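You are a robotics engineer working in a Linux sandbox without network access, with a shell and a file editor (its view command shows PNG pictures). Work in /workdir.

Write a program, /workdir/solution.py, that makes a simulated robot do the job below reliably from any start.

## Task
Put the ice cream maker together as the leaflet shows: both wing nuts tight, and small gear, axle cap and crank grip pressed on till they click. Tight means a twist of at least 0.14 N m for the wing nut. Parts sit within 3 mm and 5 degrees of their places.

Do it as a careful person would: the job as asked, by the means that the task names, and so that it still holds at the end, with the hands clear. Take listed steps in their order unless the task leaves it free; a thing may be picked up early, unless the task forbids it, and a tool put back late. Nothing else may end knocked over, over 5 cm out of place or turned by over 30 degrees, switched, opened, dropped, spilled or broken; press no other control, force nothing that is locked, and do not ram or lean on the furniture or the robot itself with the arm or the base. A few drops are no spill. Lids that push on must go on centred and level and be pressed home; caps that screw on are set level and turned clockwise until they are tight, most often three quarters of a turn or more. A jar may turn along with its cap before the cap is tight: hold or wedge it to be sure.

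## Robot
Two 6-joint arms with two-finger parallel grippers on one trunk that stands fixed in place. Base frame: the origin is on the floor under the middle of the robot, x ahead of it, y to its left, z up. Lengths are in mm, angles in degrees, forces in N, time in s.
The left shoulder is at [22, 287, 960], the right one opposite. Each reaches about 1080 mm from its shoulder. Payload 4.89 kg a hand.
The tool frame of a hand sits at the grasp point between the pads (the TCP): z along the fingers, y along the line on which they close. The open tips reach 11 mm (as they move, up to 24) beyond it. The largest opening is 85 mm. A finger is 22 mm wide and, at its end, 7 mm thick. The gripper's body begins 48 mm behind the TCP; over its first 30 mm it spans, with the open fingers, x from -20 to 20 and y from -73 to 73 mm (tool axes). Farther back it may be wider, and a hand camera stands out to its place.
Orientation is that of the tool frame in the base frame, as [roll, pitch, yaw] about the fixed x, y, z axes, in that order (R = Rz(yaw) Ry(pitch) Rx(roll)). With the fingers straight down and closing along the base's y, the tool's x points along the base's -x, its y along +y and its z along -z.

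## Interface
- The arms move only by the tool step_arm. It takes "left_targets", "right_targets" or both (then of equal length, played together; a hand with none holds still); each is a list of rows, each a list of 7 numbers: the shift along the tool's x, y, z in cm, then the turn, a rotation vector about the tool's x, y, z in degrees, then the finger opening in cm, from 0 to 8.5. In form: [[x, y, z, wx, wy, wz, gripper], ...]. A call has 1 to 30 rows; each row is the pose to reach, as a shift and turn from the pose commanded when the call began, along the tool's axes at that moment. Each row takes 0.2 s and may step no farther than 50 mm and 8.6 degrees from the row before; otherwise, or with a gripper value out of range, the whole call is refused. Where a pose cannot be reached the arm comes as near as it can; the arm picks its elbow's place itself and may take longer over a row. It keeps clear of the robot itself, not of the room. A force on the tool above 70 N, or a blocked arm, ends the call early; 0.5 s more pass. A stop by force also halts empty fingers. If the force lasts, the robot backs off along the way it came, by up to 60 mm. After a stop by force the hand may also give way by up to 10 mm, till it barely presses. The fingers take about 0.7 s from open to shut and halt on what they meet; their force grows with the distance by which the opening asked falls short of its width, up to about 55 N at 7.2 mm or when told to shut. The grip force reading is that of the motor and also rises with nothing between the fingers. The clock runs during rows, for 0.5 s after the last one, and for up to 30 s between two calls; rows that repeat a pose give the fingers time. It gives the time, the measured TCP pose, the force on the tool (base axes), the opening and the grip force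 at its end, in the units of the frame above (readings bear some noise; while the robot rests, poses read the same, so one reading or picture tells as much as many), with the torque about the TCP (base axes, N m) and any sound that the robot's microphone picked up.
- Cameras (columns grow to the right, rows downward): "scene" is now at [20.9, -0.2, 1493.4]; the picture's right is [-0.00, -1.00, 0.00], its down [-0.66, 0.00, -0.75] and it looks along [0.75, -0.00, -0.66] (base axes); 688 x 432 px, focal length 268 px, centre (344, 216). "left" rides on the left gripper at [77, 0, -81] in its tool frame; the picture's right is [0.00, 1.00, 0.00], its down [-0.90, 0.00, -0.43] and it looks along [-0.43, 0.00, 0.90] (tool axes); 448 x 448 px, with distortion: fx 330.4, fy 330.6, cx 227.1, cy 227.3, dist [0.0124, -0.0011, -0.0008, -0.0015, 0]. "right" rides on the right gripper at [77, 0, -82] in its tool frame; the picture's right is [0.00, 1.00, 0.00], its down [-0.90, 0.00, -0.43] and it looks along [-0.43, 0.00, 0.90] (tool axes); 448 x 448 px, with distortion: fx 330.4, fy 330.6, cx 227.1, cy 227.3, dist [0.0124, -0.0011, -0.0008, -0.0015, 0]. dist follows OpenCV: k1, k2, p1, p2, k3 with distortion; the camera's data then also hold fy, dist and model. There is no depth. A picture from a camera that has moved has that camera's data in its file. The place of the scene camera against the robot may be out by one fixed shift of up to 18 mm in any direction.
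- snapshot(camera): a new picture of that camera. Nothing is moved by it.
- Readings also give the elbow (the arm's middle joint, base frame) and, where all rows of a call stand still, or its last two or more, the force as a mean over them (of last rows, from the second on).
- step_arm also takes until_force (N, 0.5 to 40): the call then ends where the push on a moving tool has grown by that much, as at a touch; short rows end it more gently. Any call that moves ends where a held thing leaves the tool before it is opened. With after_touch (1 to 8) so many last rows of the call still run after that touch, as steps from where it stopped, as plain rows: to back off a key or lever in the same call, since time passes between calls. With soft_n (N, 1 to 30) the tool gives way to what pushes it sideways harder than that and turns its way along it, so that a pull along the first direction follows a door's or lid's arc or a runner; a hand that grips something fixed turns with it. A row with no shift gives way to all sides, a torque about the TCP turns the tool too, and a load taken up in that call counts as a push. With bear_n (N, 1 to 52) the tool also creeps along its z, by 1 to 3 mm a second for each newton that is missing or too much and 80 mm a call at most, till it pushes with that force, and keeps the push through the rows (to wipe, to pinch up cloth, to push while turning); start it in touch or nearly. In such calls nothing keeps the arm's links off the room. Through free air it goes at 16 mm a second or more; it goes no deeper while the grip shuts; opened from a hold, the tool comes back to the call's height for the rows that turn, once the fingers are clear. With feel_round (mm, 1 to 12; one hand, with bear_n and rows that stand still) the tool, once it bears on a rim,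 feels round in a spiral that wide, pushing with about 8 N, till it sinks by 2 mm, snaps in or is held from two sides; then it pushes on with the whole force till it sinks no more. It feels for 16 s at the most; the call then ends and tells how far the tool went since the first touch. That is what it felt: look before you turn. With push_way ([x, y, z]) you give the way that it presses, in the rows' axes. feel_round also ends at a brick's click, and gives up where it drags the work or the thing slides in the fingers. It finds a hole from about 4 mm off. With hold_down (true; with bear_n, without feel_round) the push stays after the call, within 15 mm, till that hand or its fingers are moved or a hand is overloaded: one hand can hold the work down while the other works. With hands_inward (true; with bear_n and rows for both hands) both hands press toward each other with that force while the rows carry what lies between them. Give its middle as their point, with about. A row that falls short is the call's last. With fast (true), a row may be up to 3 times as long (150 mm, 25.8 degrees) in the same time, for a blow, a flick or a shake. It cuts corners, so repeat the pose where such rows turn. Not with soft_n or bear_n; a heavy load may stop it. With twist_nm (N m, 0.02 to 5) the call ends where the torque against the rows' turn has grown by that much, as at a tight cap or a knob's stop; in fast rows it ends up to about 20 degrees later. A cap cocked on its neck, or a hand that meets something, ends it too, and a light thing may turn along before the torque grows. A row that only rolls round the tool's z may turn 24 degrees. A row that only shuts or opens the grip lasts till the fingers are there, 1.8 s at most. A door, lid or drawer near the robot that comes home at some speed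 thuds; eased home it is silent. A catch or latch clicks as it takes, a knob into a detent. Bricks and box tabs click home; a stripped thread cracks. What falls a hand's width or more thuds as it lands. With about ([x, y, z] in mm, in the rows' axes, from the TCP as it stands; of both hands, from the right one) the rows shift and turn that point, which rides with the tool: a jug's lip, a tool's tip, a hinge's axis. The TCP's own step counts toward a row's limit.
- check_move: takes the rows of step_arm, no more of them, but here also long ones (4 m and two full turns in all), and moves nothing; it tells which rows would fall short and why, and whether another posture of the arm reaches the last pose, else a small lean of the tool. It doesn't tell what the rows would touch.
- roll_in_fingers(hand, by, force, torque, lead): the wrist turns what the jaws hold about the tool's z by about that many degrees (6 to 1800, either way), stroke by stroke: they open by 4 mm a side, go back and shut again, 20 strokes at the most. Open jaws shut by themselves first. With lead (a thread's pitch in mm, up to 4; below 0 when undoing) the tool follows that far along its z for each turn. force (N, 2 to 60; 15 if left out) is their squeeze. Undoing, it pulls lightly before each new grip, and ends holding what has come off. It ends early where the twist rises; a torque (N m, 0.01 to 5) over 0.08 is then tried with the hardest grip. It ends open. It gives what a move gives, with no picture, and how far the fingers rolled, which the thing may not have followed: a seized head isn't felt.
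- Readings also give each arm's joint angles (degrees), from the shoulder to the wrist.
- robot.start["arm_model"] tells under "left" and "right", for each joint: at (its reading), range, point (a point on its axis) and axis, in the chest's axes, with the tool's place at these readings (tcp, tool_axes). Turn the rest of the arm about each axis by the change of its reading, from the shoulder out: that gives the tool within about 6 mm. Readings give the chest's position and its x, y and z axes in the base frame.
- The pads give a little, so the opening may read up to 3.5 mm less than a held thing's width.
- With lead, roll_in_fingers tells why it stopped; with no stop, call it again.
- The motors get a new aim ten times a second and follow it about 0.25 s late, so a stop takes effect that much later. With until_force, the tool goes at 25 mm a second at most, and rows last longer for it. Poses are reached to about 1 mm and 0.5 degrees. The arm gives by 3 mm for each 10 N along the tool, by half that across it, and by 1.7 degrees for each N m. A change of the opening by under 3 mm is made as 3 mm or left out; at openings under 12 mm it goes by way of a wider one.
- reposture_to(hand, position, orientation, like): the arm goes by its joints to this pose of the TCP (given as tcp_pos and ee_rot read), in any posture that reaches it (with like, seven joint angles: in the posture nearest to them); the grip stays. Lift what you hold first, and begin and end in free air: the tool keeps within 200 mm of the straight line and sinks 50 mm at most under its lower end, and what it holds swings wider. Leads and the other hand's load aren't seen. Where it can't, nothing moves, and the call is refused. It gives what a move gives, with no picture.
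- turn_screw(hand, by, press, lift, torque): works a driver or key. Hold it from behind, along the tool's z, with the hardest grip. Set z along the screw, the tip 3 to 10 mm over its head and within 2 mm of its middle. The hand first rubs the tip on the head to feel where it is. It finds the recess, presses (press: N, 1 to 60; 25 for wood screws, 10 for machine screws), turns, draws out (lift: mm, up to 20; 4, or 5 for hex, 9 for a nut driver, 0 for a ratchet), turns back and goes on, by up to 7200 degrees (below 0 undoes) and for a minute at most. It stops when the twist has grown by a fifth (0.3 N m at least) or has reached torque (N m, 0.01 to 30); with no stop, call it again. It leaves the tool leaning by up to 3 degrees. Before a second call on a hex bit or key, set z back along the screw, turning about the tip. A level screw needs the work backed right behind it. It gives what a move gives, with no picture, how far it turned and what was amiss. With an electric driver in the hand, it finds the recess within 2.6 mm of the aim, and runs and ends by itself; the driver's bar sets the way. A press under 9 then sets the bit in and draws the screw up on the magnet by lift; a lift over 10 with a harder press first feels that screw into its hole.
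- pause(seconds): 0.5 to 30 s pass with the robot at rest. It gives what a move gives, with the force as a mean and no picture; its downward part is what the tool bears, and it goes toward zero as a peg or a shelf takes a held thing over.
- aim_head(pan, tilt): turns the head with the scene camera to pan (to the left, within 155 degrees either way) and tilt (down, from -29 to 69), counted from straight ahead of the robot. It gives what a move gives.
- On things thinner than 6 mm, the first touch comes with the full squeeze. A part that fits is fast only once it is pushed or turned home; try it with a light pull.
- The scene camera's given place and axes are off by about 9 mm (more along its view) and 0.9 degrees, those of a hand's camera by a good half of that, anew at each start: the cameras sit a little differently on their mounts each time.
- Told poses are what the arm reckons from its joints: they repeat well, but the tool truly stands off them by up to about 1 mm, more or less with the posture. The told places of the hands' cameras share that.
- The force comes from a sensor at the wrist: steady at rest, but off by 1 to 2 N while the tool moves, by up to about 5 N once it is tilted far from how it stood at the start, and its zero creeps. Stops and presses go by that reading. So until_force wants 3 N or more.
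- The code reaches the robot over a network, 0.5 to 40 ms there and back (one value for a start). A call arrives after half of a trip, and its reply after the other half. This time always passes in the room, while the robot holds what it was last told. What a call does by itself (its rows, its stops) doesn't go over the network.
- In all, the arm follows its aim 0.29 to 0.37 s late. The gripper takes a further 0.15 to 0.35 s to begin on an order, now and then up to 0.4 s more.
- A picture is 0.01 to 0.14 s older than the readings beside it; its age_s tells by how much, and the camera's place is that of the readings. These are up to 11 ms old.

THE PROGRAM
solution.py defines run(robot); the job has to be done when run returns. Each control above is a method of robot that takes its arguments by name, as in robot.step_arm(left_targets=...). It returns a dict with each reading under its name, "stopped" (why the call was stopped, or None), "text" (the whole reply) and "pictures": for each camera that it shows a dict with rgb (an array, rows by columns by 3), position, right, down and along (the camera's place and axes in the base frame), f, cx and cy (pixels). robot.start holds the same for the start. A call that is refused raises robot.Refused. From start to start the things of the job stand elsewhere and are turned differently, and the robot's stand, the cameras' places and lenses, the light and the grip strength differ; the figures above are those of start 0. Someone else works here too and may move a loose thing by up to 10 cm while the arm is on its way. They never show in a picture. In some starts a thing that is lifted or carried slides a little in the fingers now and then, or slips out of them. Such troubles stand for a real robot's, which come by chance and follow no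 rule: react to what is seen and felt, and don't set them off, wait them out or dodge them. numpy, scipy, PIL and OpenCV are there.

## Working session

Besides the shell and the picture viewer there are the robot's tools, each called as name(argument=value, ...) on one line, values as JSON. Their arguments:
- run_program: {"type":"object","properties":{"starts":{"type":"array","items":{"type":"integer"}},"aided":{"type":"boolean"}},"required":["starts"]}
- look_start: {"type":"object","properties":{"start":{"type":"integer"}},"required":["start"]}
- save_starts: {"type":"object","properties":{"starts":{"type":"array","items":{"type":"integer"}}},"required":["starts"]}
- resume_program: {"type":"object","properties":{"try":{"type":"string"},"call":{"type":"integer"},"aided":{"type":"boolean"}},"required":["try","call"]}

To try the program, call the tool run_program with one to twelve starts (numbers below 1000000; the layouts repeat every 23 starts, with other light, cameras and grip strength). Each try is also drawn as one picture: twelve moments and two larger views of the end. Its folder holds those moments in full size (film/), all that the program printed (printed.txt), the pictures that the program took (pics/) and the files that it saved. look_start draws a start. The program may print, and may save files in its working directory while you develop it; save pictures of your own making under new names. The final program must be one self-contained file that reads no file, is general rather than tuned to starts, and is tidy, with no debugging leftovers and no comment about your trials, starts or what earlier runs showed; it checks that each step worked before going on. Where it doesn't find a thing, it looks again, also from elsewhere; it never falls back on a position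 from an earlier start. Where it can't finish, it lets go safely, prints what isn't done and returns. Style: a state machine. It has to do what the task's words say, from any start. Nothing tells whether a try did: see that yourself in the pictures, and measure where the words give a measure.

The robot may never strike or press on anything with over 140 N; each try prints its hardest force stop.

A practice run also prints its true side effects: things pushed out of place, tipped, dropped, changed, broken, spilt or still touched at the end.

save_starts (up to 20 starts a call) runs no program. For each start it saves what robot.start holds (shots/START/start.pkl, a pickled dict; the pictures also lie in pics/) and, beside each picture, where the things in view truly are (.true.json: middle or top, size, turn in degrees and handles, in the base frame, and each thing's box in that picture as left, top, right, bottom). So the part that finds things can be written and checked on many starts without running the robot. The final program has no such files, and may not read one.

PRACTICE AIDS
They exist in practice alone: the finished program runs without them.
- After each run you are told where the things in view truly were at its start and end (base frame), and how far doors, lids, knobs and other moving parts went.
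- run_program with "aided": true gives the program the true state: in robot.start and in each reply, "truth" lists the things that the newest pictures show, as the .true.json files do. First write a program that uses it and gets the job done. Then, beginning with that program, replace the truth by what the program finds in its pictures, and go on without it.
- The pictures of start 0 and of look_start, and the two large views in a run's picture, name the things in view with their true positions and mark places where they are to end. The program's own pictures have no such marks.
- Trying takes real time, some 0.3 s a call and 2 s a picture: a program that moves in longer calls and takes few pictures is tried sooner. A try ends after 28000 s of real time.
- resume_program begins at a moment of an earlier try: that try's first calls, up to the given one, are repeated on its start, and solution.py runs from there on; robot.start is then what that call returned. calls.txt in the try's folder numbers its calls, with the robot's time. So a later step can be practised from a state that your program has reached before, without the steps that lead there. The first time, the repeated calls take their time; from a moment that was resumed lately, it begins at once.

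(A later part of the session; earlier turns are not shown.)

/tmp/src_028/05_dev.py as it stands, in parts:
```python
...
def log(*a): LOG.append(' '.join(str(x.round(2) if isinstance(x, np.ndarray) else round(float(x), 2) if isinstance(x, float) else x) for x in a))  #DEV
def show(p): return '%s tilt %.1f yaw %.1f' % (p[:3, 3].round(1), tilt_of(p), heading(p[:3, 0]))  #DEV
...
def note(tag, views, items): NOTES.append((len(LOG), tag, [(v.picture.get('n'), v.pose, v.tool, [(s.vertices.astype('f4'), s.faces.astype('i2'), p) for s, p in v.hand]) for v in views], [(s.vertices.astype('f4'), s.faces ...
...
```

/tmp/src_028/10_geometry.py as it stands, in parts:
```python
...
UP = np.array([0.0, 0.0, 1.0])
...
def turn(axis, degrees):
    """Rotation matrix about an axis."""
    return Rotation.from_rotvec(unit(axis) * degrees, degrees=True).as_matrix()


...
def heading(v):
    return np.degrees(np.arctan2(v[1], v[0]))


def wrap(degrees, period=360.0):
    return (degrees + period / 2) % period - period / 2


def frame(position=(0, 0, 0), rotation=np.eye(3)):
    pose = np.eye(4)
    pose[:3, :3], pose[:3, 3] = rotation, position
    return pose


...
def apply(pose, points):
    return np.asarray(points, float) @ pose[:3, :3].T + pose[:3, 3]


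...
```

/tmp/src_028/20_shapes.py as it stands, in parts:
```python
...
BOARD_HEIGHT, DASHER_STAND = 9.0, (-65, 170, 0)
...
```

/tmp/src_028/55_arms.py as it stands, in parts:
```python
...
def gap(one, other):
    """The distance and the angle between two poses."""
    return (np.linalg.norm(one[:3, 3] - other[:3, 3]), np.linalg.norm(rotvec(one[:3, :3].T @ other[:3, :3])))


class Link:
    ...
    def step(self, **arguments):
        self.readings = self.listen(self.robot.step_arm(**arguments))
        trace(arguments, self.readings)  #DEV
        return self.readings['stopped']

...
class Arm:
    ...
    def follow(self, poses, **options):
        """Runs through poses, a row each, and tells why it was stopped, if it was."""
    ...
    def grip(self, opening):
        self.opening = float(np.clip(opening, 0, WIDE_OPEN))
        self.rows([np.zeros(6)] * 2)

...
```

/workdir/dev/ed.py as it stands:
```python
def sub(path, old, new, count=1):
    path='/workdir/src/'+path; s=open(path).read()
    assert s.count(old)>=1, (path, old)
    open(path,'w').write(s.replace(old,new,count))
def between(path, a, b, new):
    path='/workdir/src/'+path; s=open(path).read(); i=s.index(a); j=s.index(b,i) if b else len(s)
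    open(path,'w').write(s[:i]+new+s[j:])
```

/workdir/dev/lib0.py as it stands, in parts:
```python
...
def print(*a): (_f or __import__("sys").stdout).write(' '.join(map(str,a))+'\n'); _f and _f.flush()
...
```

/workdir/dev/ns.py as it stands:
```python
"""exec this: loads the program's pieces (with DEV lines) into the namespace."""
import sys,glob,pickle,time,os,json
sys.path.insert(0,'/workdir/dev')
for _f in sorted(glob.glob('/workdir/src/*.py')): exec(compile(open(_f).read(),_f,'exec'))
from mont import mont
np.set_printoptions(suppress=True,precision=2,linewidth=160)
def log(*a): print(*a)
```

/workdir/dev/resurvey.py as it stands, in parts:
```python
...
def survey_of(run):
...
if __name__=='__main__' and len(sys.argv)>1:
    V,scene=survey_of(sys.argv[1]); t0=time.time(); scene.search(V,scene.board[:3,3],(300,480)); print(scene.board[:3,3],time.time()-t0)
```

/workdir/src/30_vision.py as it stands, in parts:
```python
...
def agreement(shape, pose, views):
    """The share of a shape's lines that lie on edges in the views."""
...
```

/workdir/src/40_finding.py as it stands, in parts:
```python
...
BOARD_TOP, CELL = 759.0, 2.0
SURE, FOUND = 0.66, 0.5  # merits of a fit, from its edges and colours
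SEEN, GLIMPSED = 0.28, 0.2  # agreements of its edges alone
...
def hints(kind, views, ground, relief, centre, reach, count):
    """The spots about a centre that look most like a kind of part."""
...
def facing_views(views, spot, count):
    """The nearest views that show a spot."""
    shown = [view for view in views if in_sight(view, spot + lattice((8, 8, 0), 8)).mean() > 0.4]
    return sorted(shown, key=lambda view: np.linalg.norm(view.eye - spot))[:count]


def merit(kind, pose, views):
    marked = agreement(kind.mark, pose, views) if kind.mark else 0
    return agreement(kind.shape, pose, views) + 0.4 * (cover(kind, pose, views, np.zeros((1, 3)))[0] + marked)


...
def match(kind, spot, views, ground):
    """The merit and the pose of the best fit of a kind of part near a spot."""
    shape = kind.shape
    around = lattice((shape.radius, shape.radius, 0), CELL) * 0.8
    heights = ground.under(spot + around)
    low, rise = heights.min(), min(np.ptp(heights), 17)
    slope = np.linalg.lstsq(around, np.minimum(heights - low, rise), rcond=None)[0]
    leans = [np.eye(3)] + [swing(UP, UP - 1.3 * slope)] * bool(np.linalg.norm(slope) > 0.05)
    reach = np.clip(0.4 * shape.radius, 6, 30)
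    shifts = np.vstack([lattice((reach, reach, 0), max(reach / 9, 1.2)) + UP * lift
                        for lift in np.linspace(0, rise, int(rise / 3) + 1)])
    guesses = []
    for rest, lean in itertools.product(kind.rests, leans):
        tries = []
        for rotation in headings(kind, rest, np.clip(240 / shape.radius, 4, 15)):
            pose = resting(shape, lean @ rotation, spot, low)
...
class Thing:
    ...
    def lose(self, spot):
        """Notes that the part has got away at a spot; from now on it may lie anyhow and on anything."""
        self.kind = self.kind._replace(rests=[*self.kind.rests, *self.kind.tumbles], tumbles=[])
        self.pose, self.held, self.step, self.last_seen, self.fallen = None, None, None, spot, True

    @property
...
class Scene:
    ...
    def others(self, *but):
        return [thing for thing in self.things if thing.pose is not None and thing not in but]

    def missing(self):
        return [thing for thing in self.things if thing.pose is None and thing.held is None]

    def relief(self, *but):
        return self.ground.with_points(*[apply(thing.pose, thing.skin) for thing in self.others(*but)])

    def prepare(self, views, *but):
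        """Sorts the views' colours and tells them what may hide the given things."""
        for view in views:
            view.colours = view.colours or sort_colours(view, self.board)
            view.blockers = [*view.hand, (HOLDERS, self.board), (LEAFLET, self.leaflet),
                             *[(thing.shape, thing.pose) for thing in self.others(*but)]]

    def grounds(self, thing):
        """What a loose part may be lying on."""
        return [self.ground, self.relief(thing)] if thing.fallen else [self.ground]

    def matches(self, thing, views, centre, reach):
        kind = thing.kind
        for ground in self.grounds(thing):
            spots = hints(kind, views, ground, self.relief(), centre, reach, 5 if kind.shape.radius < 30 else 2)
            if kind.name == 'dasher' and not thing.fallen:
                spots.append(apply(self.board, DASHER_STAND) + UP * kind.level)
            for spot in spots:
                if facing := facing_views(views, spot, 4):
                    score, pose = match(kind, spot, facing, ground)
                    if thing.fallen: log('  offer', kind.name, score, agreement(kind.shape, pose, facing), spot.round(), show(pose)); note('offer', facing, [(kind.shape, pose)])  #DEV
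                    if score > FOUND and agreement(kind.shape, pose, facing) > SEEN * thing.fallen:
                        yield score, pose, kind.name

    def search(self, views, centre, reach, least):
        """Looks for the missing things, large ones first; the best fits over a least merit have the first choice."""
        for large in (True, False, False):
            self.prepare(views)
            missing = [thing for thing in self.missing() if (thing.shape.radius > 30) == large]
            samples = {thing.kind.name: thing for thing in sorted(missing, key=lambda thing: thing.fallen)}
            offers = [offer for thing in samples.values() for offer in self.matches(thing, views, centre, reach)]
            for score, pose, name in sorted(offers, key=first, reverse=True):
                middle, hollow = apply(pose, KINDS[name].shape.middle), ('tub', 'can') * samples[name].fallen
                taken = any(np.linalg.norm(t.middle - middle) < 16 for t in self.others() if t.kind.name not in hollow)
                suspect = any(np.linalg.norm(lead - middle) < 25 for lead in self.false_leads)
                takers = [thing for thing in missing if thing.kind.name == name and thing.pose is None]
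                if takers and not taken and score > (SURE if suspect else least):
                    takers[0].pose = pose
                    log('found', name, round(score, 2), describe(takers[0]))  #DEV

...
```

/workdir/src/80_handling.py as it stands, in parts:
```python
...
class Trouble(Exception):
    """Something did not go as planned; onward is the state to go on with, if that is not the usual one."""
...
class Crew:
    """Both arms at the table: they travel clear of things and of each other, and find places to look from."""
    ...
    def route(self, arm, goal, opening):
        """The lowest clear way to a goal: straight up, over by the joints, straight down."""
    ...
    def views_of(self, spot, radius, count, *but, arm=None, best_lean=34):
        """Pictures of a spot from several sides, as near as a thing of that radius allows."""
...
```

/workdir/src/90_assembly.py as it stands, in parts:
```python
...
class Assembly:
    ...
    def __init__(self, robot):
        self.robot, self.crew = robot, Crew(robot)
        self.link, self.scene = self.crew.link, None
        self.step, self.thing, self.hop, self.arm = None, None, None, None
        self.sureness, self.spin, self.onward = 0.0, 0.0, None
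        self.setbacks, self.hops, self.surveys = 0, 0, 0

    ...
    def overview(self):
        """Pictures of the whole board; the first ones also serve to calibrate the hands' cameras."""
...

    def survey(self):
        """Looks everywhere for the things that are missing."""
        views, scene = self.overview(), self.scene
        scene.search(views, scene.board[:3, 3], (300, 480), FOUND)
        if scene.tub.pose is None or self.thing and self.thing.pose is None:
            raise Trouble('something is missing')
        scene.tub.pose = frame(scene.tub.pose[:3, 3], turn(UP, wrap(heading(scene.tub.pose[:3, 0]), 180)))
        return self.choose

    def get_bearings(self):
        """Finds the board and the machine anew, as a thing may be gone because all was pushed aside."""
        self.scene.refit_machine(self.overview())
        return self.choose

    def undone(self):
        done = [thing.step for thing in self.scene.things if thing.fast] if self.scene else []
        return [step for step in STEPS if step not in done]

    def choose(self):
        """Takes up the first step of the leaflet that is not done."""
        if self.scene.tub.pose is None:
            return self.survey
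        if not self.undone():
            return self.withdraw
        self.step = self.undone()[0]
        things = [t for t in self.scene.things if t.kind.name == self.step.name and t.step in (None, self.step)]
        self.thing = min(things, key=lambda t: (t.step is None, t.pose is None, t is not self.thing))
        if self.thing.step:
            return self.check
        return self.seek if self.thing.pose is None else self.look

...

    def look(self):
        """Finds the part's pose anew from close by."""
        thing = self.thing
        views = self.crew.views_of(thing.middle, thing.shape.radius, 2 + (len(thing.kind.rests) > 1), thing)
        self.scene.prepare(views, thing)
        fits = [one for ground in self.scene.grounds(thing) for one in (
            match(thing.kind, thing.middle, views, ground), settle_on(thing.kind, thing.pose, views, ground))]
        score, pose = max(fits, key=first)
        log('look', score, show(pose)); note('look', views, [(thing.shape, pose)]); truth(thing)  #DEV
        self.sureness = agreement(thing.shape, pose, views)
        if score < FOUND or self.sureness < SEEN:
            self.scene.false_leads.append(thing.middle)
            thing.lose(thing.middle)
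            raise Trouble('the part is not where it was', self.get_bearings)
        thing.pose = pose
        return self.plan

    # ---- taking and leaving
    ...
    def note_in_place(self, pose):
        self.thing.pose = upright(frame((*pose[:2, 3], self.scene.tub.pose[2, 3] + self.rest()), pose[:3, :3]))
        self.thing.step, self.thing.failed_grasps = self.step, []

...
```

```bash
cd /workdir && python3 - <<'E'
exec(open('/workdir/dev/ed.py').read())
sub('40_finding.py', '''    low, rise = heights.min(), min(np.ptp(heights), 17)
    slope = np.linalg.lstsq(around, np.minimum(heights - low, rise), rcond=None)[0]
''', '''    low = max(heights.min(), spot[2] - kind.level - 14)
    rise = np.clip(heights.max() - low, 0, 17)
    slope = np.linalg.lstsq(around, np.clip(heights - low, 0, rise), rcond=None)[0]
''')
between('40_finding.py', '    def matches(', '    def search(', '''    def matches(self, thing, views, centre, reach):
        """The merits and poses of the fits that show both the edges and the colours of a kind of part."""
        kind = thing.kind
        for ground in self.grounds(thing):
            spots = hints(kind, views, ground, self.relief(), centre, reach, 5 if kind.shape.radius < 30 else 2)
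            if kind.name == 'dasher':
                spots.append(apply(self.board, DASHER_STAND) + UP * kind.level)
            for spot in spots:
                if facing := facing_views(views, spot, 4):
                    score, pose = match(kind, spot, facing, ground)
                    edges = agreement(kind.shape, pose, facing)
                    if thing.fallen: log('  offer', kind.name, score, edges, spot.round(), show(pose)); note('offer', facing, [(kind.shape, pose)])  #DEV
                    if SEEN * thing.fallen < edges < score - 0.06:
                        yield score, pose, kind.name

''')
sub('40_finding.py', '''        self.pose, self.held, self.step, self.last_seen, self.fallen = None, None, None, spot, True
''', '''        self.pose, self.held, self.step, self.fallen = None, None, None, True
        self.last_seen = spot if self.last_seen is None else self.last_seen
''')
sub('90_assembly.py', "self.setbacks, self.hops, self.surveys = 0, 0, 0", "self.setbacks, self.hops, self.surveys, self.misses = 0, 0, 0, 0")
between('90_assembly.py', '    def survey(self):', '    def get_bearings(', '''    def least_merit(self):
        """A doubtful find of a lost part counts only once a whole search has shown nothing better."""
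        return SURE if self.thing and not self.misses else FOUND

    def survey(self):
        """Looks everywhere for the things that are missing."""
        views, scene = self.overview(), self.scene
        scene.search(views, scene.board[:3, 3], (300, 480), self.least_merit())
        if scene.tub.pose is None or self.step and self.wanted().pose is None:
            self.misses += 1
            raise Trouble('something is missing')
        scene.tub.pose = frame(scene.tub.pose[:3, 3], turn(UP, wrap(heading(scene.tub.pose[:3, 0]), 180)))
        return self.choose

''')
between('90_assembly.py', '    def choose(self):', '    def look(self):', '''    def wanted(self):
        """The part for the step; of two, one that is in place comes first, and then one that has been found."""
        things = [t for t in self.scene.things if t.kind.name == self.step.name and t.step in (None, self.step)]
        return min(things, key=lambda t: (t.step is None, t.pose is None, t is not self.thing))

    def choose(self):
        """Takes up the first step of the leaflet that is not done."""
        if self.scene.tub.pose is None:
            return self.survey
        if not self.undone():
            return self.withdraw
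        self.step = self.undone()[0]
        self.thing = self.wanted()
        if self.thing.step:
            return self.check
        return self.seek if self.thing.pose is None else self.look

    def seek(self):
        """Looks for a lost part around its last place, from other sides each time, and then everywhere."""
        if self.thing.last_seen is not None:
            spot = np.append(self.thing.last_seen[:2], BOARD_TOP)
            views = self.crew.views_of(spot, 120, 3, best_lean=(22, 46, 10)[self.misses % 3])
            self.scene.search(views, spot, (150, 150), self.least_merit())
        return self.survey if self.wanted().pose is None else self.choose

''')
sub('90_assembly.py', '''        thing.pose = pose
        return self.plan
''', '''        thing.pose, thing.last_seen, self.misses = pose, None, 0
        return self.plan
''')
sub('90_assembly.py', '''        self.thing.step, self.thing.failed_grasps = self.step, []''', '''        self.thing.step, self.thing.last_seen, self.thing.failed_grasps = self.step, None, []''')
E
cat > src/98_stress.py <<'E'
MOST_SETBACKS = 24  #DEV
_go, _rng = Crew.go, []  #DEV
def go(self, arm, goal, opening):  #DEV
    if not _rng: _rng.append(np.random.default_rng(int(abs(self.scene.board[:2, 3]).sum() * 1000)))  #DEV
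    load = [t for t in self.scene.things if t.held is not None]  #DEV
    if load and gap(arm.aim, goal)[0] > 60 and _rng[0].random() < 0.33:  #DEV
        way = sum(self.route(arm, goal, arm.width), []) + [goal]; k = _rng[0].integers(1, len(way) + 1)  #DEV
        arm.follow(way[:k]); arm.grip(arm.width + 12); arm.grip(0); log('INJECT', load[0].kind.name, k, len(way), (arm.pose @ load[0].held - self.scene.tub.pose)[:3, 3])  #DEV
        raise Trouble('test drop')  #DEV
    _go(self, arm, goal, opening)  #DEV
Crew.go = go  #DEV
E
python3 dev/build.py; sed -i 's/(300,480))/(300,480),FOUND)/' dev/resurvey.py; (python3 dev/resurvey.py 029_start183 | cut -c1-70 | tr '\n' ';') & (python3 dev/resurvey.py 029_start187 | cut -c1-70| tr '\n' ';') ; wait
```

```text
2029 lines
board [790.2  99.7 758.3] tilt 0.0 yaw -0.1 leaflet [1017.6  111.6  74;found wheel 1.21 [749.1 -51.4 773.4] tilt 0.0 yaw 92.0 roll 0;found bridge 1.11 [ 802.5 -219.   784.2] tilt 5.0 yaw 144.2 roll 4;found cover 1.02 [864.9 423.8 769.3] tilt 0.0 yaw -3.5 roll -0;found tub 0.78 [840.3  99.7 823.6] tilt 0.1 yaw -179.7 roll -0;found can 0.66 [870.  269.8 797.4] tilt 0.1 yaw 2.5 roll -0;found dasher 0.66 [725.  269.8 819.4] tilt 0.3 yaw -0.2 roll -0;found cap 1.05 [ 667.8 -157.8  766.3] tilt 0.0 yaw 0.2 roll 0;found gear 0.96 [ 744.3 -190.   763.4] tilt 0.0 yaw 37.4 roll 0;found grip 0.96 [731.5  25.8 769.1] tilt 84.0 yaw 111.1 roll -6;found nut 0.8 [699.3 410.5 765.4] tilt 87.9 yaw 86.2 roll -1;found bush 0.77 [760.1 468.4 766.8] tilt 0.0 yaw -2.1 roll 0;found spacer 0.77 [857.  506.3 762.8] tilt 0.0 yaw 3.6 roll -0;found nut 0.74 [621.2 336.7 755.2] tilt 120.8 yaw -73.5 roll -2;[790.23  99.66 758.35] 43.53676962852478;board [840.3 -50.2 759.2] tilt 0.0 yaw -0.0 leaflet [1112.2  -76.   75;found wheel 1.26 [ 751.2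 -245.   774.4] tilt 0.1 yaw 150.5 roll -0;found bridge 1.21 [ 947.  -342.1  783.2] tilt 5.4 yaw -62.1 roll -4;found cover 1.05 [920.5 239.4 769.7] tilt 0.1 yaw 2.0 roll 0;found dasher 0.78 [775.3 119.4 819.2] tilt 0.2 yaw -0.1 roll -0;found tub 0.76 [890.1 -50.  824.6] tilt 0.1 yaw 179.9 roll -0;found can 0.68 [920.  119.4 797.9] tilt 0.2 yaw 7.3 roll 0;found cap 1.04 [ 730.  -334.7  767.4] tilt 0.0 yaw 2.9 roll 0;found grip 0.99 [ 763.7 -393.6  770.3] tilt 84.2 yaw -144.1 roll -5;found spacer 0.95 [897.4 344.5 763.4] tilt 0.0 yaw 0.6 roll 0;found gear 0.9 [ 888.3 -432.7  764.6] tilt 0.0 yaw -2.6 roll -0;found nut 0.85 [738.9  95.6 766. ] tilt 87.8 yaw -24.6 roll 2;found nut 0.76 [680.3 162.7 757.7] tilt 3.6 yaw 117.5 roll 3;found bush 0.71 [811.4 394.1 762.1] tilt 90.3 yaw -177.0 roll -1;[840.26 -50.16 759.18] 45.22442102432251;
```

```bash
cd /workdir && cat > dev/t_surveys.py <<'E'
"""t_surveys.py K: replays the first surveys of runs 026-029 (every second from K) with the present finder."""
exec(open('/workdir/dev/resurvey.py').read().split("if __name__")[0])
cv2.setNumThreads(1)
def log(*a): pass
for run in sorted(glob.glob('/workdir/runs/02[6-9]_*'))[int(sys.argv[1])::2]:
    try: V,scene=survey_of(os.path.basename(run))
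    except Exception as e: print(run[-12:],'skip'); continue
    scene.search(V,scene.board[:3,3],(300,480),FOUND); out=[]
    for t in scene.others():
        scene.prepare(V,t); f=facing_views(V,t.middle,4); out.append((round(merit(t.kind,t.pose,f)-agreement(t.shape,t.pose,f),2),t.kind.name))
    print(run[-12:],'missing',[t.kind.name for t in scene.missing()],[(float(a),b) for a,b in sorted(out)[:2]],flush=True)
E
(nohup python3 dev/t_surveys.py 0 > /tmp/s0.txt 2>&1 &) ; (nohup python3 dev/t_surveys.py 1 > /tmp/s1.txt 2>&1 &)
```

```text
(no output)
```

run_program(starts=[188,189,190,191,192,193,194,195,196,197,198,199], aided=true)

```text
start 188: the program ran to its end; ended at 972 s after 385 calls; force stops 0; side effects: none; picture: runs/030_start188/film.png
truly, at the start (base frame, mm): cream can middle [837.0, 172.0, 798.0], turned 26.0 degrees; dasher middle [725.0, 170.0, 820.0], turned -90.0 degrees; can cover middle [870.0, 290.0, 770.0], turned -90.0 degrees; gear bridge middle [861.0, -230.0, 786.0], turned -90.0 degrees; flanged bush middle [791.0, 411.0, 767.0], turned 78.0 degrees; wheel spacer middle [882.0, 378.0, 763.0], turned 116.0 degrees; crank wheel middle [715.0, -180.0, 774.0], turned -90.0 degrees; wing nut middle [728.0, 88.0, 766.0], turned -145.0 degrees; wing nut middle [644.0, 173.0, 768.0], turned -49.0 degrees; small gear middle [833.0, -382.0, 764.0], turned -162.0 degrees; axle cap middle [680.0, -285.0, 767.0], turned -90.0 degrees; crank grip middle [700.0, -329.0, 770.0], turned 176.0 degrees; ice cream maker work board middle [790.0, 0.0, 774.0], turned -90.0 degrees; ice cream maker tub middle [840.0, 0.0, 824.0], turned -90.0 degrees
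truly, at the end (base frame, mm): cream can middle [839.0, 0.0, 810.0], turned 60.0 degrees; can cover middle [840.0, 0.0, 854.0], turned 7.0 degrees; gear bridge middle [943.0, -120.0, 762.0], turned -95.0 degrees; flanged bush middle [791.0, 411.0, 767.0], turned 78.0 degrees; wheel spacer middle [882.0, 378.0, 763.0], turned 116.0 degrees; crank wheel middle [715.0, -180.0, 774.0], turned -90.0 degrees; wing nut middle [644.0, 173.0, 768.0], turned -49.0 degrees; small gear middle [833.0, -382.0, 764.0], turned -162.0 degrees; axle cap middle [680.0, -285.0, 767.0], turned -90.0 degrees; crank grip middle [700.0, -324.0, 770.0], turned 98.0 degrees
truly, parts that move: kitchen scale tare button slides from 0 (shut) to 2 (open) mm: -0 at the start, -0 to -0 on the way, -0 at the end
Setback (cream can): test drop
Setback (can cover): test drop
Setback (gear bridge): test drop
Setback (gear bridge): no grasp suits the part
Setback (gear bridge): no grasp suits the part
Setback (gear bridge): no grasp suits the part
Setback (gear bridge): the part is not in the hand
Setback (gear bridge): the part is caught
Setback (gear bridge): no grasp suits the part
Setback (gear bridge): no grasp suits the part
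Setback (gear bridge): no grasp suits the part
Setback (gear bridge): no grasp suits the part
Setback (gear bridge): no grasp suits the part
Setback (gear bridge): no grasp suits the part
Setback (gear bridge): no grasp suits the part
Setback (gear bridge): no grasp suits the part
Setback (gear bridge): no grasp suits the part
Setback (gear bridge): no grasp suits the part
Setback (gear bridge): no grasp suits the part
Setback (gear bridge): no grasp suits the part
Setback (gear bridge): no grasp suits the part
Setback (gear bridge): no grasp suits the part
Setback (gear bridge): no grasp suits the part
Setback (gear bridge): no grasp suits the part
Not done: gear bridge, left wing nut, right wing nut, flanged bush, wheel spacer, small gear, crank wheel, axle cap, crank grip.

start 189: the program ran to its end; ended at 1185 s after 536 calls; force stops 0; side effects: none; picture: runs/030_start189/film.png
truly, at the start (base frame, mm): cream can middle [832.0, 148.0, 798.0], turned -19.0 degrees; dasher middle [725.0, 120.0, 820.0], turned -90.0 degrees; can cover middle [877.0, 336.0, 770.0], turned -125.0 degrees; gear bridge middle [863.0, -255.0, 787.0], turned 94.0 degrees; flanged bush middle [752.0, 207.0, 767.0], turned -7.0 degrees; wheel spacer middle [783.0, 328.0, 763.0], turned -114.0 degrees; crank wheel middle [715.0, -230.0, 774.0], turned -90.0 degrees; wing nut middle [734.0, 32.0, 766.0], turned -137.0 degrees; wing nut middle [628.0, 213.0, 761.0], turned 8.0 degrees; small gear middle [873.0, -385.0, 764.0], turned -138.0 degrees; axle cap middle [665.0, -328.0, 767.0], turned -73.0 degrees; crank grip middle [690.0, -407.0, 770.0], turned 89.0 degrees; ice cream maker work board middle [790.0, -50.0, 774.0], turned -90.0 degrees;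 ice cream maker tub middle [840.0, -50.0, 824.0], turned -90.0 degrees
truly, at the end (base frame, mm): cream can middle [843.0, -48.0, 810.0], turned 29.0 degrees; dasher middle [842.0, -47.0, 835.0], turned 89.0 degrees; can cover middle [843.0, -47.0, 854.0], turned -65.0 degrees; gear bridge middle [864.0, -47.0, 886.0], turned -91.0 degrees; flanged bush middle [843.0, -47.0, 876.0], turned 82.0 degrees; wheel spacer middle [899.0, -48.0, 880.0], turned 7.0 degrees; crank wheel middle [899.0, -48.0, 900.0], turned -89.0 degrees; wing nut middle [841.0, -121.0, 885.0], turned 99.0 degrees; wing nut middle [843.0, 26.0, 885.0], turned -19.0 degrees; small gear middle [842.0, -47.0, 890.0], turned -128.0 degrees; axle cap middle [900.0, -48.0, 904.0], turned 146.0 degrees; crank grip middle [930.0, -48.0, 913.0], turned 152.0 degrees
truly, parts that move: kitchen scale tare button slides from 0 (shut) to 2 (open) mm: -0 at the start, -0 to -0 on the way, -0 at the end
Setback (cream can): test drop
Setback (cream can): test drop
Setback (left wing nut): test drop
The left wing nut is tight: 0.21 N m.
The right wing nut is tight: 0.22 N m.
Setback (flanged bush): test drop
The ice cream maker is put together.

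start 190: the program ran to its end; ended at 1230 s after 554 calls; force stops 0; side effects: none; picture: runs/030_start190/film.png
truly, at the start (base frame, mm): cream can middle [891.0, 204.0, 798.0], turned -166.0 degrees; dasher middle [775.0, 220.0, 820.0], turned -90.0 degrees; can cover middle [916.0, 435.0, 770.0], turned -130.0 degrees; gear bridge middle [911.0, -180.0, 786.0], turned -90.0 degrees; flanged bush middle [905.0, 318.0, 767.0], turned -40.0 degrees; wheel spacer middle [815.0, 415.0, 763.0], turned 12.0 degrees; crank wheel middle [793.0, -104.0, 774.0], turned -16.0 degrees; wing nut middle [964.0, 334.0, 766.0], turned -177.0 degrees; wing nut middle [680.0, 407.0, 757.0], turned -96.0 degrees; small gear middle [841.0, -326.0, 764.0], turned -1.0 degrees; axle cap middle [710.0, -273.0, 767.0], turned -19.0 degrees; crank grip middle [781.0, -202.0, 770.0], turned 18.0 degrees; ice cream maker work board middle [840.0, 50.0, 774.0], turned -90.0 degrees; ice cream maker tub middle [890.0, 50.0, 824.0], turned -90.0 degrees
truly, at the end (base frame, mm): cream can middle [896.0, 48.0, 810.0], turned -136.0 degrees; dasher middle [896.0, 49.0, 835.0], turned 84.0 degrees; can cover middle [896.0, 49.0, 854.0], turned -110.0 degrees; gear bridge middle [917.0, 47.0, 886.0], turned -95.0 degrees; crank wheel middle [952.0, 44.0, 900.0], turned -93.0 degrees; wing nut middle [889.0, -25.0, 885.0], turned -60.0 degrees; wing nut middle [902.0, 121.0, 885.0], turned -57.0 degrees; small gear middle [896.0, 48.0, 890.0], turned -60.0 degrees; axle cap middle [952.0, 44.0, 904.0], turned 35.0 degrees; crank grip middle [983.0, 42.0, 913.0], turned -169.0 degrees
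Setback (cream can): test drop
Setback (gear bridge): test drop
Setback (left wing nut): the part is not in the hand
The left wing nut is tight: 0.25 N m.
The right wing nut is tight: 0.23 N m.
Setback (crank grip): test drop
The ice cream maker is put together.

start 191: the program ran to its end; ended at 1456 s after 920 calls; force stops 0; side effects: none; picture: runs/030_start191/film.png
truly, at the start (base frame, mm): cream can middle [899.0, 158.0, 798.0], turned -24.0 degrees; dasher middle [725.0, 170.0, 820.0], turned -90.0 degrees; can cover middle [892.0, 381.0, 770.0], turned -101.0 degrees; gear bridge middle [852.0, -286.0, 786.0], turned 56.0 degrees; flanged bush middle [805.0, 441.0, 758.0], turned -104.0 degrees; wheel spacer middle [711.0, 389.0, 763.0], turned 123.0 degrees; crank wheel middle [680.0, -126.0, 774.0], turned -17.0 degrees; wing nut middle [954.0, 276.0, 757.0], turned 122.0 degrees; wing nut middle [628.0, 244.0, 761.0], turned -173.0 degrees; small gear middle [745.0, -290.0, 764.0], turned -90.0 degrees; axle cap middle [680.0, -285.0, 767.0], turned -90.0 degrees; crank grip middle [730.0, -368.0, 770.0], turned -32.0 degrees; ice cream maker tub middle [840.0, 0.0, 824.0], turned -90.0 degrees; ice cream maker work board middle [790.0, 0.0, 774.0], turned -90.0 degrees
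truly, at the end (base frame, mm): cream can middle [839.0, 0.0, 810.0], turned -26.0 degrees; dasher middle [840.0, 0.0, 835.0], turned 90.0 degrees; can cover middle [917.0, 67.0, 799.0], turned -58.0 degrees; gear bridge middle [852.0, -286.0, 786.0], turned 56.0 degrees; flanged bush middle [805.0, 441.0, 758.0], turned -104.0 degrees; wheel spacer middle [711.0, 389.0, 763.0], turned 123.0 degrees; crank wheel middle [680.0, -126.0, 774.0], turned -17.0 degrees; wing nut middle [954.0, 276.0, 757.0], turned 122.0 degrees; wing nut middle [628.0, 244.0, 761.0], turned -173.0 degrees; small gear middle [745.0, -290.0, 764.0], turned -90.0 degrees; axle cap middle [680.0, -285.0, 767.0], turned -90.0 degrees; crank grip middle [733.0, -364.0, 770.0], turned 46.0 degrees
truly, parts that move: kitchen scale tare button slides from 0 (shut) to 2 (open) mm: -0 at the start, -0 to -0 on the way, -0 at the end
Setback (can cover): test drop
Setback (can cover): something is missing
Setback (can cover): something is missing
Setback (can cover): something is missing
Setback (can cover): something is missing
Setback (can cover): something is missing
Setback (can cover): something is missing
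Setback (can cover): something is missing
Setback (can cover): something is missing
Setback (can cover): something is missing
Setback (can cover): something is missing
Setback (can cover): something is missing
Setback (can cover): something is missing
Setback (can cover): something is missing
Setback (can cover): something is missing
Setback (can cover): something is missing
Setback (can cover): something is missing
Setback (can cover): something is missing
Setback (can cover): something is missing
Setback (can cover): something is missing
Setback (can cover): something is missing
Setback (can cover): something is missing
Setback (can cover): something is missing
Setback (can cover): something is missing
Not done: can cover, gear bridge, left wing nut, right wing nut, flanged bush, wheel spacer, small gear, crank wheel, axle cap, crank grip.

start 192: the program ran to its end; ended at 1987 s after 992 calls; force stops 0; side effects: none; picture: runs/030_start192/film.png
truly, at the start (base frame, mm): cream can middle [964.0, 231.0, 798.0], turned 69.0 degrees; dasher middle [775.0, 220.0, 820.0], turned -90.0 degrees; can cover middle [827.0, 473.0, 769.0], turned 179.0 degrees; gear bridge middle [952.0, -245.0, 781.0], turned -163.0 degrees; flanged bush middle [887.0, 338.0, 767.0], turned -13.0 degrees; wheel spacer middle [931.0, 379.0, 763.0], turned 44.0 degrees; crank wheel middle [738.0, -1.0, 774.0], turned 121.0 degrees; wing nut middle [826.0, 204.0, 766.0], turned -111.0 degrees; wing nut middle [681.0, 417.0, 758.0], turned -80.0 degrees; small gear middle [887.0, -332.0, 764.0], turned 109.0 degrees; axle cap middle [714.0, -216.0, 767.0], turned -14.0 degrees; crank grip middle [771.0, -268.0, 770.0], turned -46.0 degrees; ice cream maker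 work board middle [840.0, 50.0, 774.0], turned -90.0 degrees; ice cream maker tub middle [890.0, 50.0, 824.0], turned -90.0 degrees
truly, at the end (base frame, mm): cream can middle [978.0, -25.0, 810.0], turned -46.0 degrees; can cover middle [978.0, -25.0, 854.0], turned -13.0 degrees; gear bridge middle [971.0, -46.0, 886.0], turned 160.0 degrees; crank wheel middle [738.0, -2.0, 774.0], turned 121.0 degrees; small gear middle [977.0, -25.0, 891.0], turned 17.0 degrees; axle cap middle [714.0, -217.0, 767.0], turned -14.0 degrees; crank grip middle [774.0, -265.0, 770.0], turned 32.0 degrees
truly, parts that move: kitchen scale tare button slides from 0 (shut) to 2 (open) mm: -0 at the start, -0 to -0 on the way, -0 at the end
Setback (left wing nut): test drop
The left wing nut is tight: 0.26 N m.
Setback (right wing nut): test drop
Setback (right wing nut): the part has slipped out of the hand
Setback (right wing nut): the nut is not tight
Setback (right wing nut): the nut is not tight
Setback (right wing nut): the nut is not tight
Setback (right wing nut): the nut is not tight
Setback (right wing nut): the nut is not tight
Setback (right wing nut): the nut is not tight
Setback (right wing nut): the nut is not tight
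The right wing nut is tight: 0.24 N m.
Setback (wheel spacer): test drop
Setback (small gear): the part is out of place
Setback (small gear): the part is out of place
Setback (small gear): the part is out of place
Setback (small gear): the machine is not where it was
Setback (small gear): the machine is not where it was
Setback (small gear): the machine is not where it was
Setback (small gear): the machine is not where it was
Setback (small gear): the machine is not where it was
Setback (small gear): the machine is not where it was
Setback (small gear): the machine is not where it was
Setback (small gear): the machine is not where it was
Setback (small gear): the machine is not where it was
Setback (small gear): the machine is not where it was
Not done: small gear, crank wheel, axle cap, crank grip.

start 193: the program ran to its end; ended at 1342 s after 527 calls; force stops 0; side effects: none; picture: runs/030_start193/film.png
truly, at the start (base frame, mm): cream can middle [812.0, 108.0, 798.0], turned -102.0 degrees; dasher middle [725.0, 120.0, 820.0], turned -90.0 degrees; can cover middle [891.0, 293.0, 770.0], turned 45.0 degrees; gear bridge middle [880.0, -255.0, 787.0], turned -145.0 degrees; flanged bush middle [770.0, 268.0, 767.0], turned 149.0 degrees; wheel spacer middle [721.0, 397.0, 754.0], turned 13.0 degrees; crank wheel middle [686.0, -204.0, 774.0], turned -99.0 degrees; wing nut middle [920.0, 158.0, 766.0], turned -173.0 degrees; wing nut middle [673.0, 335.0, 766.0], turned -63.0 degrees; small gear middle [777.0, -402.0, 764.0], turned 116.0 degrees; axle cap middle [680.0, -335.0, 767.0], turned -90.0 degrees; crank grip middle [728.0, -324.0, 770.0], turned 30.0 degrees
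truly, at the end (base frame, mm): cream can middle [840.0, -51.0, 810.0], turned -34.0 degrees; dasher middle [795.0, -32.0, 827.0], turned 38.0 degrees; can cover middle [891.0, 293.0, 770.0], turned 45.0 degrees; gear bridge middle [880.0, -255.0, 787.0], turned -145.0 degrees; flanged bush middle [770.0, 268.0, 767.0], turned 149.0 degrees; wheel spacer middle [721.0, 397.0, 754.0], turned 13.0 degrees; crank wheel middle [686.0, -204.0, 774.0], turned -99.0 degrees; wing nut middle [674.0, 333.0, 766.0], turned -63.0 degrees; small gear middle [777.0, -402.0, 764.0], turned 116.0 degrees; axle cap middle [680.0, -335.0, 767.0], turned -90.0 degrees; crank grip middle [731.0, -328.0, 770.0], turned -47.0 degrees
truly, parts that move: kitchen scale tare button slides from 0 (shut) to 2 (open) mm: -0 at the start, -0 to -0 on the way, -0 at the end
Setback (dasher): test drop
Setback (dasher): something is missing
Setback (dasher): something is missing
Setback (dasher): something is missing
Setback (dasher): something is missing
Setback (dasher): something is missing
Setback (dasher): something is missing
Setback (dasher): something is missing
Setback (dasher): something is missing
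Setback (dasher): something is missing
Setback (dasher): no grasp suits the part
Setback (dasher): no grasp suits the part
Setback (dasher): no grasp suits the part
Setback (dasher): no grasp suits the part
Setback (dasher): no grasp suits the part
Setback (dasher): no grasp suits the part
Setback (dasher): no grasp suits the part
Setback (dasher): no grasp suits the part
Setback (dasher): no grasp suits the part
Setback (dasher): no grasp suits the part
Setback (dasher): no grasp suits the part
Setback (dasher): no grasp suits the part
Setback (dasher): no grasp suits the part
Setback (dasher): no grasp suits the part
Not done: dasher, can cover, gear bridge, left wing nut, right wing nut, flanged bush, wheel spacer, small gear, crank wheel, axle cap, crank grip.

start 194: the program ran to its end; ended at 1589 s after 715 calls; force stops 0; side effects: none; picture: runs/030_start194/film.png
truly, at the start (base frame, mm): cream can middle [932.0, 305.0, 798.0], turned -83.0 degrees; dasher middle [725.0, 270.0, 820.0], turned -90.0 degrees; can cover middle [852.0, 484.0, 770.0], turned -10.0 degrees; gear bridge middle [887.0, -142.0, 786.0], turned -25.0 degrees; flanged bush middle [867.0, 394.0, 767.0], turned -61.0 degrees; wheel spacer middle [756.0, 476.0, 763.0], turned -176.0 degrees; crank wheel middle [694.0, -38.0, 774.0], turned -105.0 degrees; wing nut middle [950.0, 393.0, 757.0], turned -17.0 degrees; wing nut middle [651.0, 443.0, 766.0], turned 83.0 degrees; small gear middle [840.0, -271.0, 764.0], turned -18.0 degrees; axle cap middle [666.0, -124.0, 767.0], turned -35.0 degrees; crank grip middle [709.0, -221.0, 770.0], turned -94.0 degrees; ice cream maker tub middle [840.0, 100.0, 824.0], turned -90.0 degrees; ice cream maker work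 board middle [790.0, 100.0, 774.0], turned -90.0 degrees
truly, at the end (base frame, mm): cream can middle [839.0, 101.0, 810.0], turned -78.0 degrees; dasher middle [839.0, 101.0, 835.0], turned 90.0 degrees; can cover middle [839.0, 101.0, 854.0], turned -22.0 degrees; gear bridge middle [860.0, 102.0, 886.0], turned -89.0 degrees; flanged bush middle [839.0, 101.0, 876.0], turned -67.0 degrees; crank wheel middle [895.0, 102.0, 900.0], turned -87.0 degrees; wing nut middle [838.0, 174.0, 885.0], turned 40.0 degrees; wing nut middle [840.0, 28.0, 885.0], turned -9.0 degrees; small gear middle [839.0, 101.0, 890.0], turned 91.0 degrees; axle cap middle [896.0, 102.0, 904.0], turned -34.0 degrees; crank grip middle [926.0, 104.0, 913.0], turned 107.0 degrees
truly, parts that move: kitchen scale tare button slides from 0 (shut) to 2 (open) mm: -0 at the start, -0 to -0 on the way, -0 at the end
Setback (left wing nut): test drop
Setback (left wing nut): the part is not in the hand
The left wing nut is tight: 0.25 N m.
The right wing nut is tight: 0.27 N m.
Setback (axle cap): test drop
Setback (crank grip): test drop
Setback (crank grip): test drop
Setback (crank grip): the part is not where it was
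The ice cream maker is put together.

start 195: the program ran to its end; ended at 1328 s after 434 calls; force stops 0; side effects: none; picture: runs/030_start195/film.png
truly, at the start (base frame, mm): cream can middle [920.0, 220.0, 798.0], turned -90.0 degrees; dasher middle [775.0, 220.0, 820.0], turned -90.0 degrees; can cover middle [912.0, 444.0, 770.0], turned -161.0 degrees; gear bridge middle [911.0, -180.0, 786.0], turned -90.0 degrees; flanged bush middle [924.0, 335.0, 767.0], turned -174.0 degrees; wheel spacer middle [819.0, 374.0, 763.0], turned -173.0 degrees; crank wheel middle [785.0, -120.0, 774.0], turned 78.0 degrees; wing nut middle [809.0, 235.0, 766.0], turned 36.0 degrees; wing nut middle [745.0, 450.0, 766.0], turned -4.0 degrees; small gear middle [821.0, -265.0, 764.0], turned -123.0 degrees; axle cap middle [721.0, -272.0, 767.0], turned -90.0 degrees; crank grip middle [768.0, -294.0, 770.0], turned 148.0 degrees; ice cream maker work board middle [840.0, 50.0, 774.0], turned -90.0 degrees; ice cream maker tub middle [890.0, 50.0, 824.0], turned -90.0 degrees
truly, at the end (base frame, mm): cream can middle [889.0, 51.0, 810.0], turned -74.0 degrees; dasher middle [889.0, 51.0, 835.0], turned 90.0 degrees; can cover middle [889.0, 51.0, 854.0], turned -141.0 degrees; gear bridge middle [911.0, 51.0, 886.0], turned -90.0 degrees; flanged bush middle [924.0, 335.0, 767.0], turned -174.0 degrees; wheel spacer middle [819.0, 374.0, 763.0], turned -173.0 degrees; crank wheel middle [785.0, -120.0, 774.0], turned 78.0 degrees; wing nut middle [889.0, 124.0, 885.0], turned -110.0 degrees; wing nut middle [862.0, 150.0, 765.0], turned -93.0 degrees; small gear middle [821.0, -265.0, 764.0], turned -123.0 degrees; axle cap middle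 [721.0, -272.0, 767.0], turned -90.0 degrees; crank grip middle [770.0, -289.0, 770.0], turned 70.0 degrees
truly, parts that move: kitchen scale tare button slides from 0 (shut) to 2 (open) mm: -0 at the start, -0 to -0 on the way, -0 at the end
Setback (left wing nut): test drop
Setback (left wing nut): the part is not in the machine
Setback (left wing nut): test drop
The left wing nut is tight: 0.23 N m.
Setback (right wing nut): no grasp suits the part
Setback (right wing nut): no grasp suits the part
Setback (right wing nut): no grasp suits the part
Setback (right wing nut): no grasp suits the part
Setback (right wing nut): no grasp suits the part
Setback (right wing nut): no grasp suits the part
Setback (right wing nut): no grasp suits the part
Setback (right wing nut): no grasp suits the part
Setback (right wing nut): no grasp suits the part
Setback (right wing nut): no grasp suits the part
Setback (right wing nut): no grasp suits the part
Setback (right wing nut): no grasp suits the part
Setback (right wing nut): no grasp suits the part
Setback (right wing nut): no grasp suits the part
Setback (right wing nut): no grasp suits the part
Setback (right wing nut): no grasp suits the part
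Setback (right wing nut): no grasp suits the part
Setback (right wing nut): no grasp suits the part
Setback (right wing nut): no grasp suits the part
Setback (right wing nut): no grasp suits the part
Setback (right wing nut): no grasp suits the part
Not done: right wing nut, flanged bush, wheel spacer, small gear, crank wheel, axle cap, crank grip.

start 196: the program ran to its end; ended at 1969 s after 871 calls; force stops 0; side effects: none; picture: runs/030_start196/film.png
truly, at the start (base frame, mm): cream can middle [920.0, 170.0, 798.0], turned -90.0 degrees; dasher middle [775.0, 170.0, 820.0], turned -90.0 degrees; can cover middle [920.0, 290.0, 770.0], turned -90.0 degrees; gear bridge middle [916.0, -319.0, 783.0], turned -116.0 degrees; flanged bush middle [894.0, 395.0, 767.0], turned -12.0 degrees; wheel spacer middle [823.0, 394.0, 763.0], turned 37.0 degrees; crank wheel middle [730.0, -130.0, 774.0], turned -133.0 degrees; wing nut middle [1009.0, 225.0, 757.0], turned 1.0 degrees; wing nut middle [723.0, 260.0, 766.0], turned 165.0 degrees; small gear middle [811.0, -303.0, 764.0], turned 149.0 degrees; axle cap middle [711.0, -231.0, 767.0], turned -133.0 degrees; crank grip middle [760.0, -355.0, 777.0], turned -90.0 degrees
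truly, at the end (base frame, mm): cream can middle [888.0, -2.0, 810.0], turned -70.0 degrees; can cover middle [889.0, -3.0, 854.0], turned -58.0 degrees; gear bridge middle [919.0, 0.0, 888.0], turned -89.0 degrees; flanged bush middle [894.0, 395.0, 767.0], turned -12.0 degrees; wheel spacer middle [823.0, 394.0, 763.0], turned 37.0 degrees; crank wheel middle [730.0, -130.0, 774.0], turned -133.0 degrees; wing nut middle [1009.0, 225.0, 757.0], turned 1.0 degrees; wing nut middle [721.0, 261.0, 766.0], turned 165.0 degrees; small gear middle [811.0, -303.0, 764.0], turned 149.0 degrees; axle cap middle [711.0, -231.0, 767.0], turned -133.0 degrees; crank grip middle [760.0, -355.0, 777.0], turned -90.0 degrees
truly, parts that move: kitchen scale tare button slides from 0 (shut) to 2 (open) mm: -0 at the start, -0 to -0 on the way, -0 at the end
Setback (dasher): test drop
Setback (dasher): test drop
Setback (can cover): the part has slipped out of the hand
Setback (gear bridge): test drop
Setback (gear bridge): the part is not in the machine
Setback (gear bridge): something is missing
Setback (gear bridge): something is missing
Setback (gear bridge): something is missing
Setback (gear bridge): something is missing
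Setback (gear bridge): something is missing
Setback (gear bridge): the part is not where it was
Setback (gear bridge): something is missing
Setback (gear bridge): something is missing
Setback (gear bridge): something is missing
Setback (gear bridge): something is missing
Setback (gear bridge): something is missing
Setback (gear bridge): something is missing
Setback (gear bridge): something is missing
Setback (gear bridge): something is missing
Setback (gear bridge): something is missing
Setback (gear bridge): something is missing
Setback (gear bridge): something is missing
Setback (gear bridge): something is missing
Setback (gear bridge): something is missing
Not done: gear bridge, left wing nut, right wing nut, flanged bush, wheel spacer, small gear, crank wheel, axle cap, crank grip.

start 197: the program ran to its end; ended at 1705 s after 707 calls; force stops 0; side effects: none; picture: runs/030_start197/film.png
truly, at the start (base frame, mm): cream can middle [938.0, 321.0, 798.0], turned 114.0 degrees; dasher middle [725.0, 270.0, 820.0], turned -90.0 degrees; can cover middle [865.0, 501.0, 770.0], turned 92.0 degrees; gear bridge middle [824.0, -231.0, 783.0], turned 88.0 degrees; flanged bush middle [739.0, 403.0, 767.0], turned -73.0 degrees; wheel spacer middle [788.0, 532.0, 754.0], turned 66.0 degrees; crank wheel middle [691.0, -83.0, 774.0], turned 141.0 degrees; wing nut middle [688.0, 308.0, 766.0], turned -164.0 degrees; wing nut middle [655.0, 424.0, 766.0], turned 140.0 degrees; small gear middle [944.0, -167.0, 763.0], turned -5.0 degrees; axle cap middle [680.0, -185.0, 767.0], turned -90.0 degrees; crank grip middle [689.0, 23.0, 770.0], turned 35.0 degrees; ice cream maker work board middle [790.0, 100.0, 774.0], turned -90.0 degrees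; ice cream maker tub middle [840.0, 100.0, 824.0], turned -90.0 degrees
truly, at the end (base frame, mm): cream can middle [841.0, 100.0, 810.0], turned 103.0 degrees; dasher middle [841.0, 101.0, 835.0], turned 89.0 degrees; can cover middle [841.0, 101.0, 854.0], turned 85.0 degrees; gear bridge middle [862.0, 100.0, 886.0], turned -91.0 degrees; flanged bush middle [841.0, 101.0, 876.0], turned -85.0 degrees; wheel spacer middle [898.0, 100.0, 880.0], turned 21.0 degrees; crank wheel middle [897.0, 99.0, 900.0], turned -92.0 degrees; wing nut middle [839.0, 27.0, 885.0], turned -6.0 degrees; wing nut middle [842.0, 174.0, 885.0], turned 51.0 degrees; small gear middle [841.0, 101.0, 890.0], turned -19.0 degrees; axle cap middle [898.0, 99.0, 904.0], turned -83.0 degrees; crank grip middle [928.0, 98.0, 913.0], turned 106.0 degrees
truly, parts that move: kitchen scale tare button slides from 0 (shut) to 2 (open) mm: -0 at the start, -0 to -0 on the way, -0 at the end
Setback (dasher): test drop
Setback (dasher): test drop
Setback (dasher): row 1 steps farther than a row can; nothing moved
Setback (can cover): test drop
Setback (gear bridge): test drop
The left wing nut is tight: 0.21 N m.
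Setback (right wing nut): test drop
The right wing nut is tight: 0.22 N m.
Setback (flanged bush): test drop
Setback (flanged bush): test drop
Setback (crank wheel): test drop
The ice cream maker is put together.

start 198: the program ran to its end; ended at 1792 s after 822 calls; force stops 0; side effects: none; picture: runs/030_start198/film.png
truly, at the start (base frame, mm): cream can middle [870.0, 270.0, 798.0], turned -90.0 degrees; dasher middle [725.0, 270.0, 820.0], turned -90.0 degrees; can cover middle [846.0, 401.0, 770.0], turned 92.0 degrees; gear bridge middle [896.0, -142.0, 786.0], turned -76.0 degrees; flanged bush middle [835.0, 478.0, 767.0], turned 86.0 degrees; wheel spacer middle [759.0, 417.0, 763.0], turned 139.0 degrees; crank wheel middle [688.0, -155.0, 774.0], turned 114.0 degrees; wing nut middle [729.0, 344.0, 766.0], turned 71.0 degrees; wing nut middle [628.0, 328.0, 760.0], turned 144.0 degrees; small gear middle [778.0, -266.0, 764.0], turned -33.0 degrees; axle cap middle [736.0, 155.0, 767.0], turned -20.0 degrees; crank grip middle [710.0, -255.0, 777.0], turned -90.0 degrees; ice cream maker work board middle [790.0, 100.0, 774.0], turned -90.0 degrees; ice cream maker tub middle [840.0, 100.0, 824.0], turned -90.0 degrees; kitchen scale tare button middle [914.0, -560.0, 779.0], slid to -0.0 (shut 0.0, open 2.0)
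truly, at the end (base frame, mm): cream can middle [840.0, 101.0, 810.0], turned -44.0 degrees; dasher middle [840.0, 101.0, 835.0], turned -89.0 degrees; can cover middle [840.0, 102.0, 854.0], turned 85.0 degrees; gear bridge middle [861.0, 102.0, 886.0], turned -90.0 degrees; flanged bush middle [840.0, 102.0, 876.0], turned 84.0 degrees; crank wheel middle [896.0, 102.0, 900.0], turned -90.0 degrees; wing nut middle [840.0, 28.0, 885.0], turned 154.0 degrees; wing nut middle [840.0, 175.0, 885.0], turned 50.0 degrees; small gear middle [840.0, 102.0, 890.0], turned -161.0 degrees; axle cap middle [897.0, 102.0, 904.0], turned -26.0 degrees; crank grip middle [927.0, 102.0, 913.0], turned 106.0 degrees
truly, parts that move: kitchen scale tare button slides from 0 (shut) to 2 (open) mm: -0 at the start, -0 to -0 on the way, -0 at the end
Setback (cream can): the part has slipped out of the hand
Setback (cream can): test drop
Setback (cream can): test drop
Setback (cream can): the part finds no way in
Setback (cream can): the part has slipped out of the hand
Setback (cream can): test drop
Setback (dasher): test drop
Setback (left wing nut): test drop
The left wing nut is tight: 0.26 N m.
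Setback (right wing nut): test drop
Setback (right wing nut): test drop
The right wing nut is tight: 0.26 N m.
Setback (wheel spacer): test drop
Setback (crank grip): test drop
Setback (crank grip): test drop
Setback (crank grip): the part is not where it was
The ice cream maker is put together.

start 199: the program ran to its end; ended at 2073 s after 1006 calls; force stops 0; side effects: none; picture: runs/030_start199/film.png
truly, at the start (base frame, mm): cream can middle [950.0, 277.0, 798.0], turned 11.0 degrees; dasher middle [775.0, 270.0, 820.0], turned -90.0 degrees; can cover middle [945.0, 408.0, 770.0], turned 154.0 degrees; gear bridge middle [940.0, -155.0, 786.0], turned 107.0 degrees; flanged bush middle [847.0, 393.0, 767.0], turned -76.0 degrees; wheel spacer middle [773.0, 440.0, 763.0], turned 25.0 degrees; crank wheel middle [765.0, -80.0, 774.0], turned -90.0 degrees; wing nut middle [836.0, 220.0, 766.0], turned -39.0 degrees; wing nut middle [701.0, 424.0, 766.0], turned -114.0 degrees; small gear middle [883.0, -265.0, 764.0], turned 84.0 degrees; axle cap middle [716.0, -160.0, 767.0], turned 81.0 degrees; crank grip middle [773.0, -184.0, 770.0], turned -43.0 degrees
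truly, at the end (base frame, mm): cream can middle [889.0, 100.0, 810.0], turned 3.0 degrees; dasher middle [889.0, 99.0, 835.0], turned 91.0 degrees; can cover middle [888.0, 100.0, 854.0], turned 159.0 degrees; gear bridge middle [935.0, 103.0, 878.0], turned -95.0 degrees; flanged bush middle [847.0, 393.0, 767.0], turned -76.0 degrees; wheel spacer middle [773.0, 440.0, 763.0], turned 25.0 degrees; crank wheel middle [765.0, -80.0, 774.0], turned -90.0 degrees; wing nut middle [702.0, 426.0, 766.0], turned -114.0 degrees; small gear middle [883.0, -265.0, 764.0], turned 84.0 degrees; axle cap middle [716.0, -160.0, 767.0], turned 81.0 degrees; crank grip middle [776.0, -181.0, 770.0], turned 35.0 degrees
truly, parts that move: kitchen scale tare button slides from 0 (shut) to 2 (open) mm: -0 at the start, -0 to -0 on the way, -0 at the end
Setback (gear bridge): test drop
Setback (gear bridge): the part is not in the machine
Setback (gear bridge): the part is not where it was
Setback (gear bridge): something is missing
Setback (gear bridge): something is missing
Setback (gear bridge): the part is not where it was
Setback (gear bridge): something is missing
Setback (gear bridge): something is missing
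Setback (gear bridge): something is missing
Setback (gear bridge): something is missing
Setback (gear bridge): the part is not where it was
Setback (gear bridge): the part is not where it was
Setback (gear bridge): the part is not where it was
Setback (gear bridge): something is missing
Setback (gear bridge): something is missing
Setback (gear bridge): something is missing
Setback (gear bridge): the part is not where it was
Setback (gear bridge): the part is not where it was
Setback (gear bridge): the part is not where it was
Setback (gear bridge): the part is not where it was
Setback (gear bridge): the part is not where it was
Setback (gear bridge): something is missing
Setback (gear bridge): something is missing
Setback (gear bridge): something is missing
Not done: gear bridge, left wing nut, right wing nut, flanged bush, wheel spacer, small gear, crank wheel, axle cap, crank grip.
```

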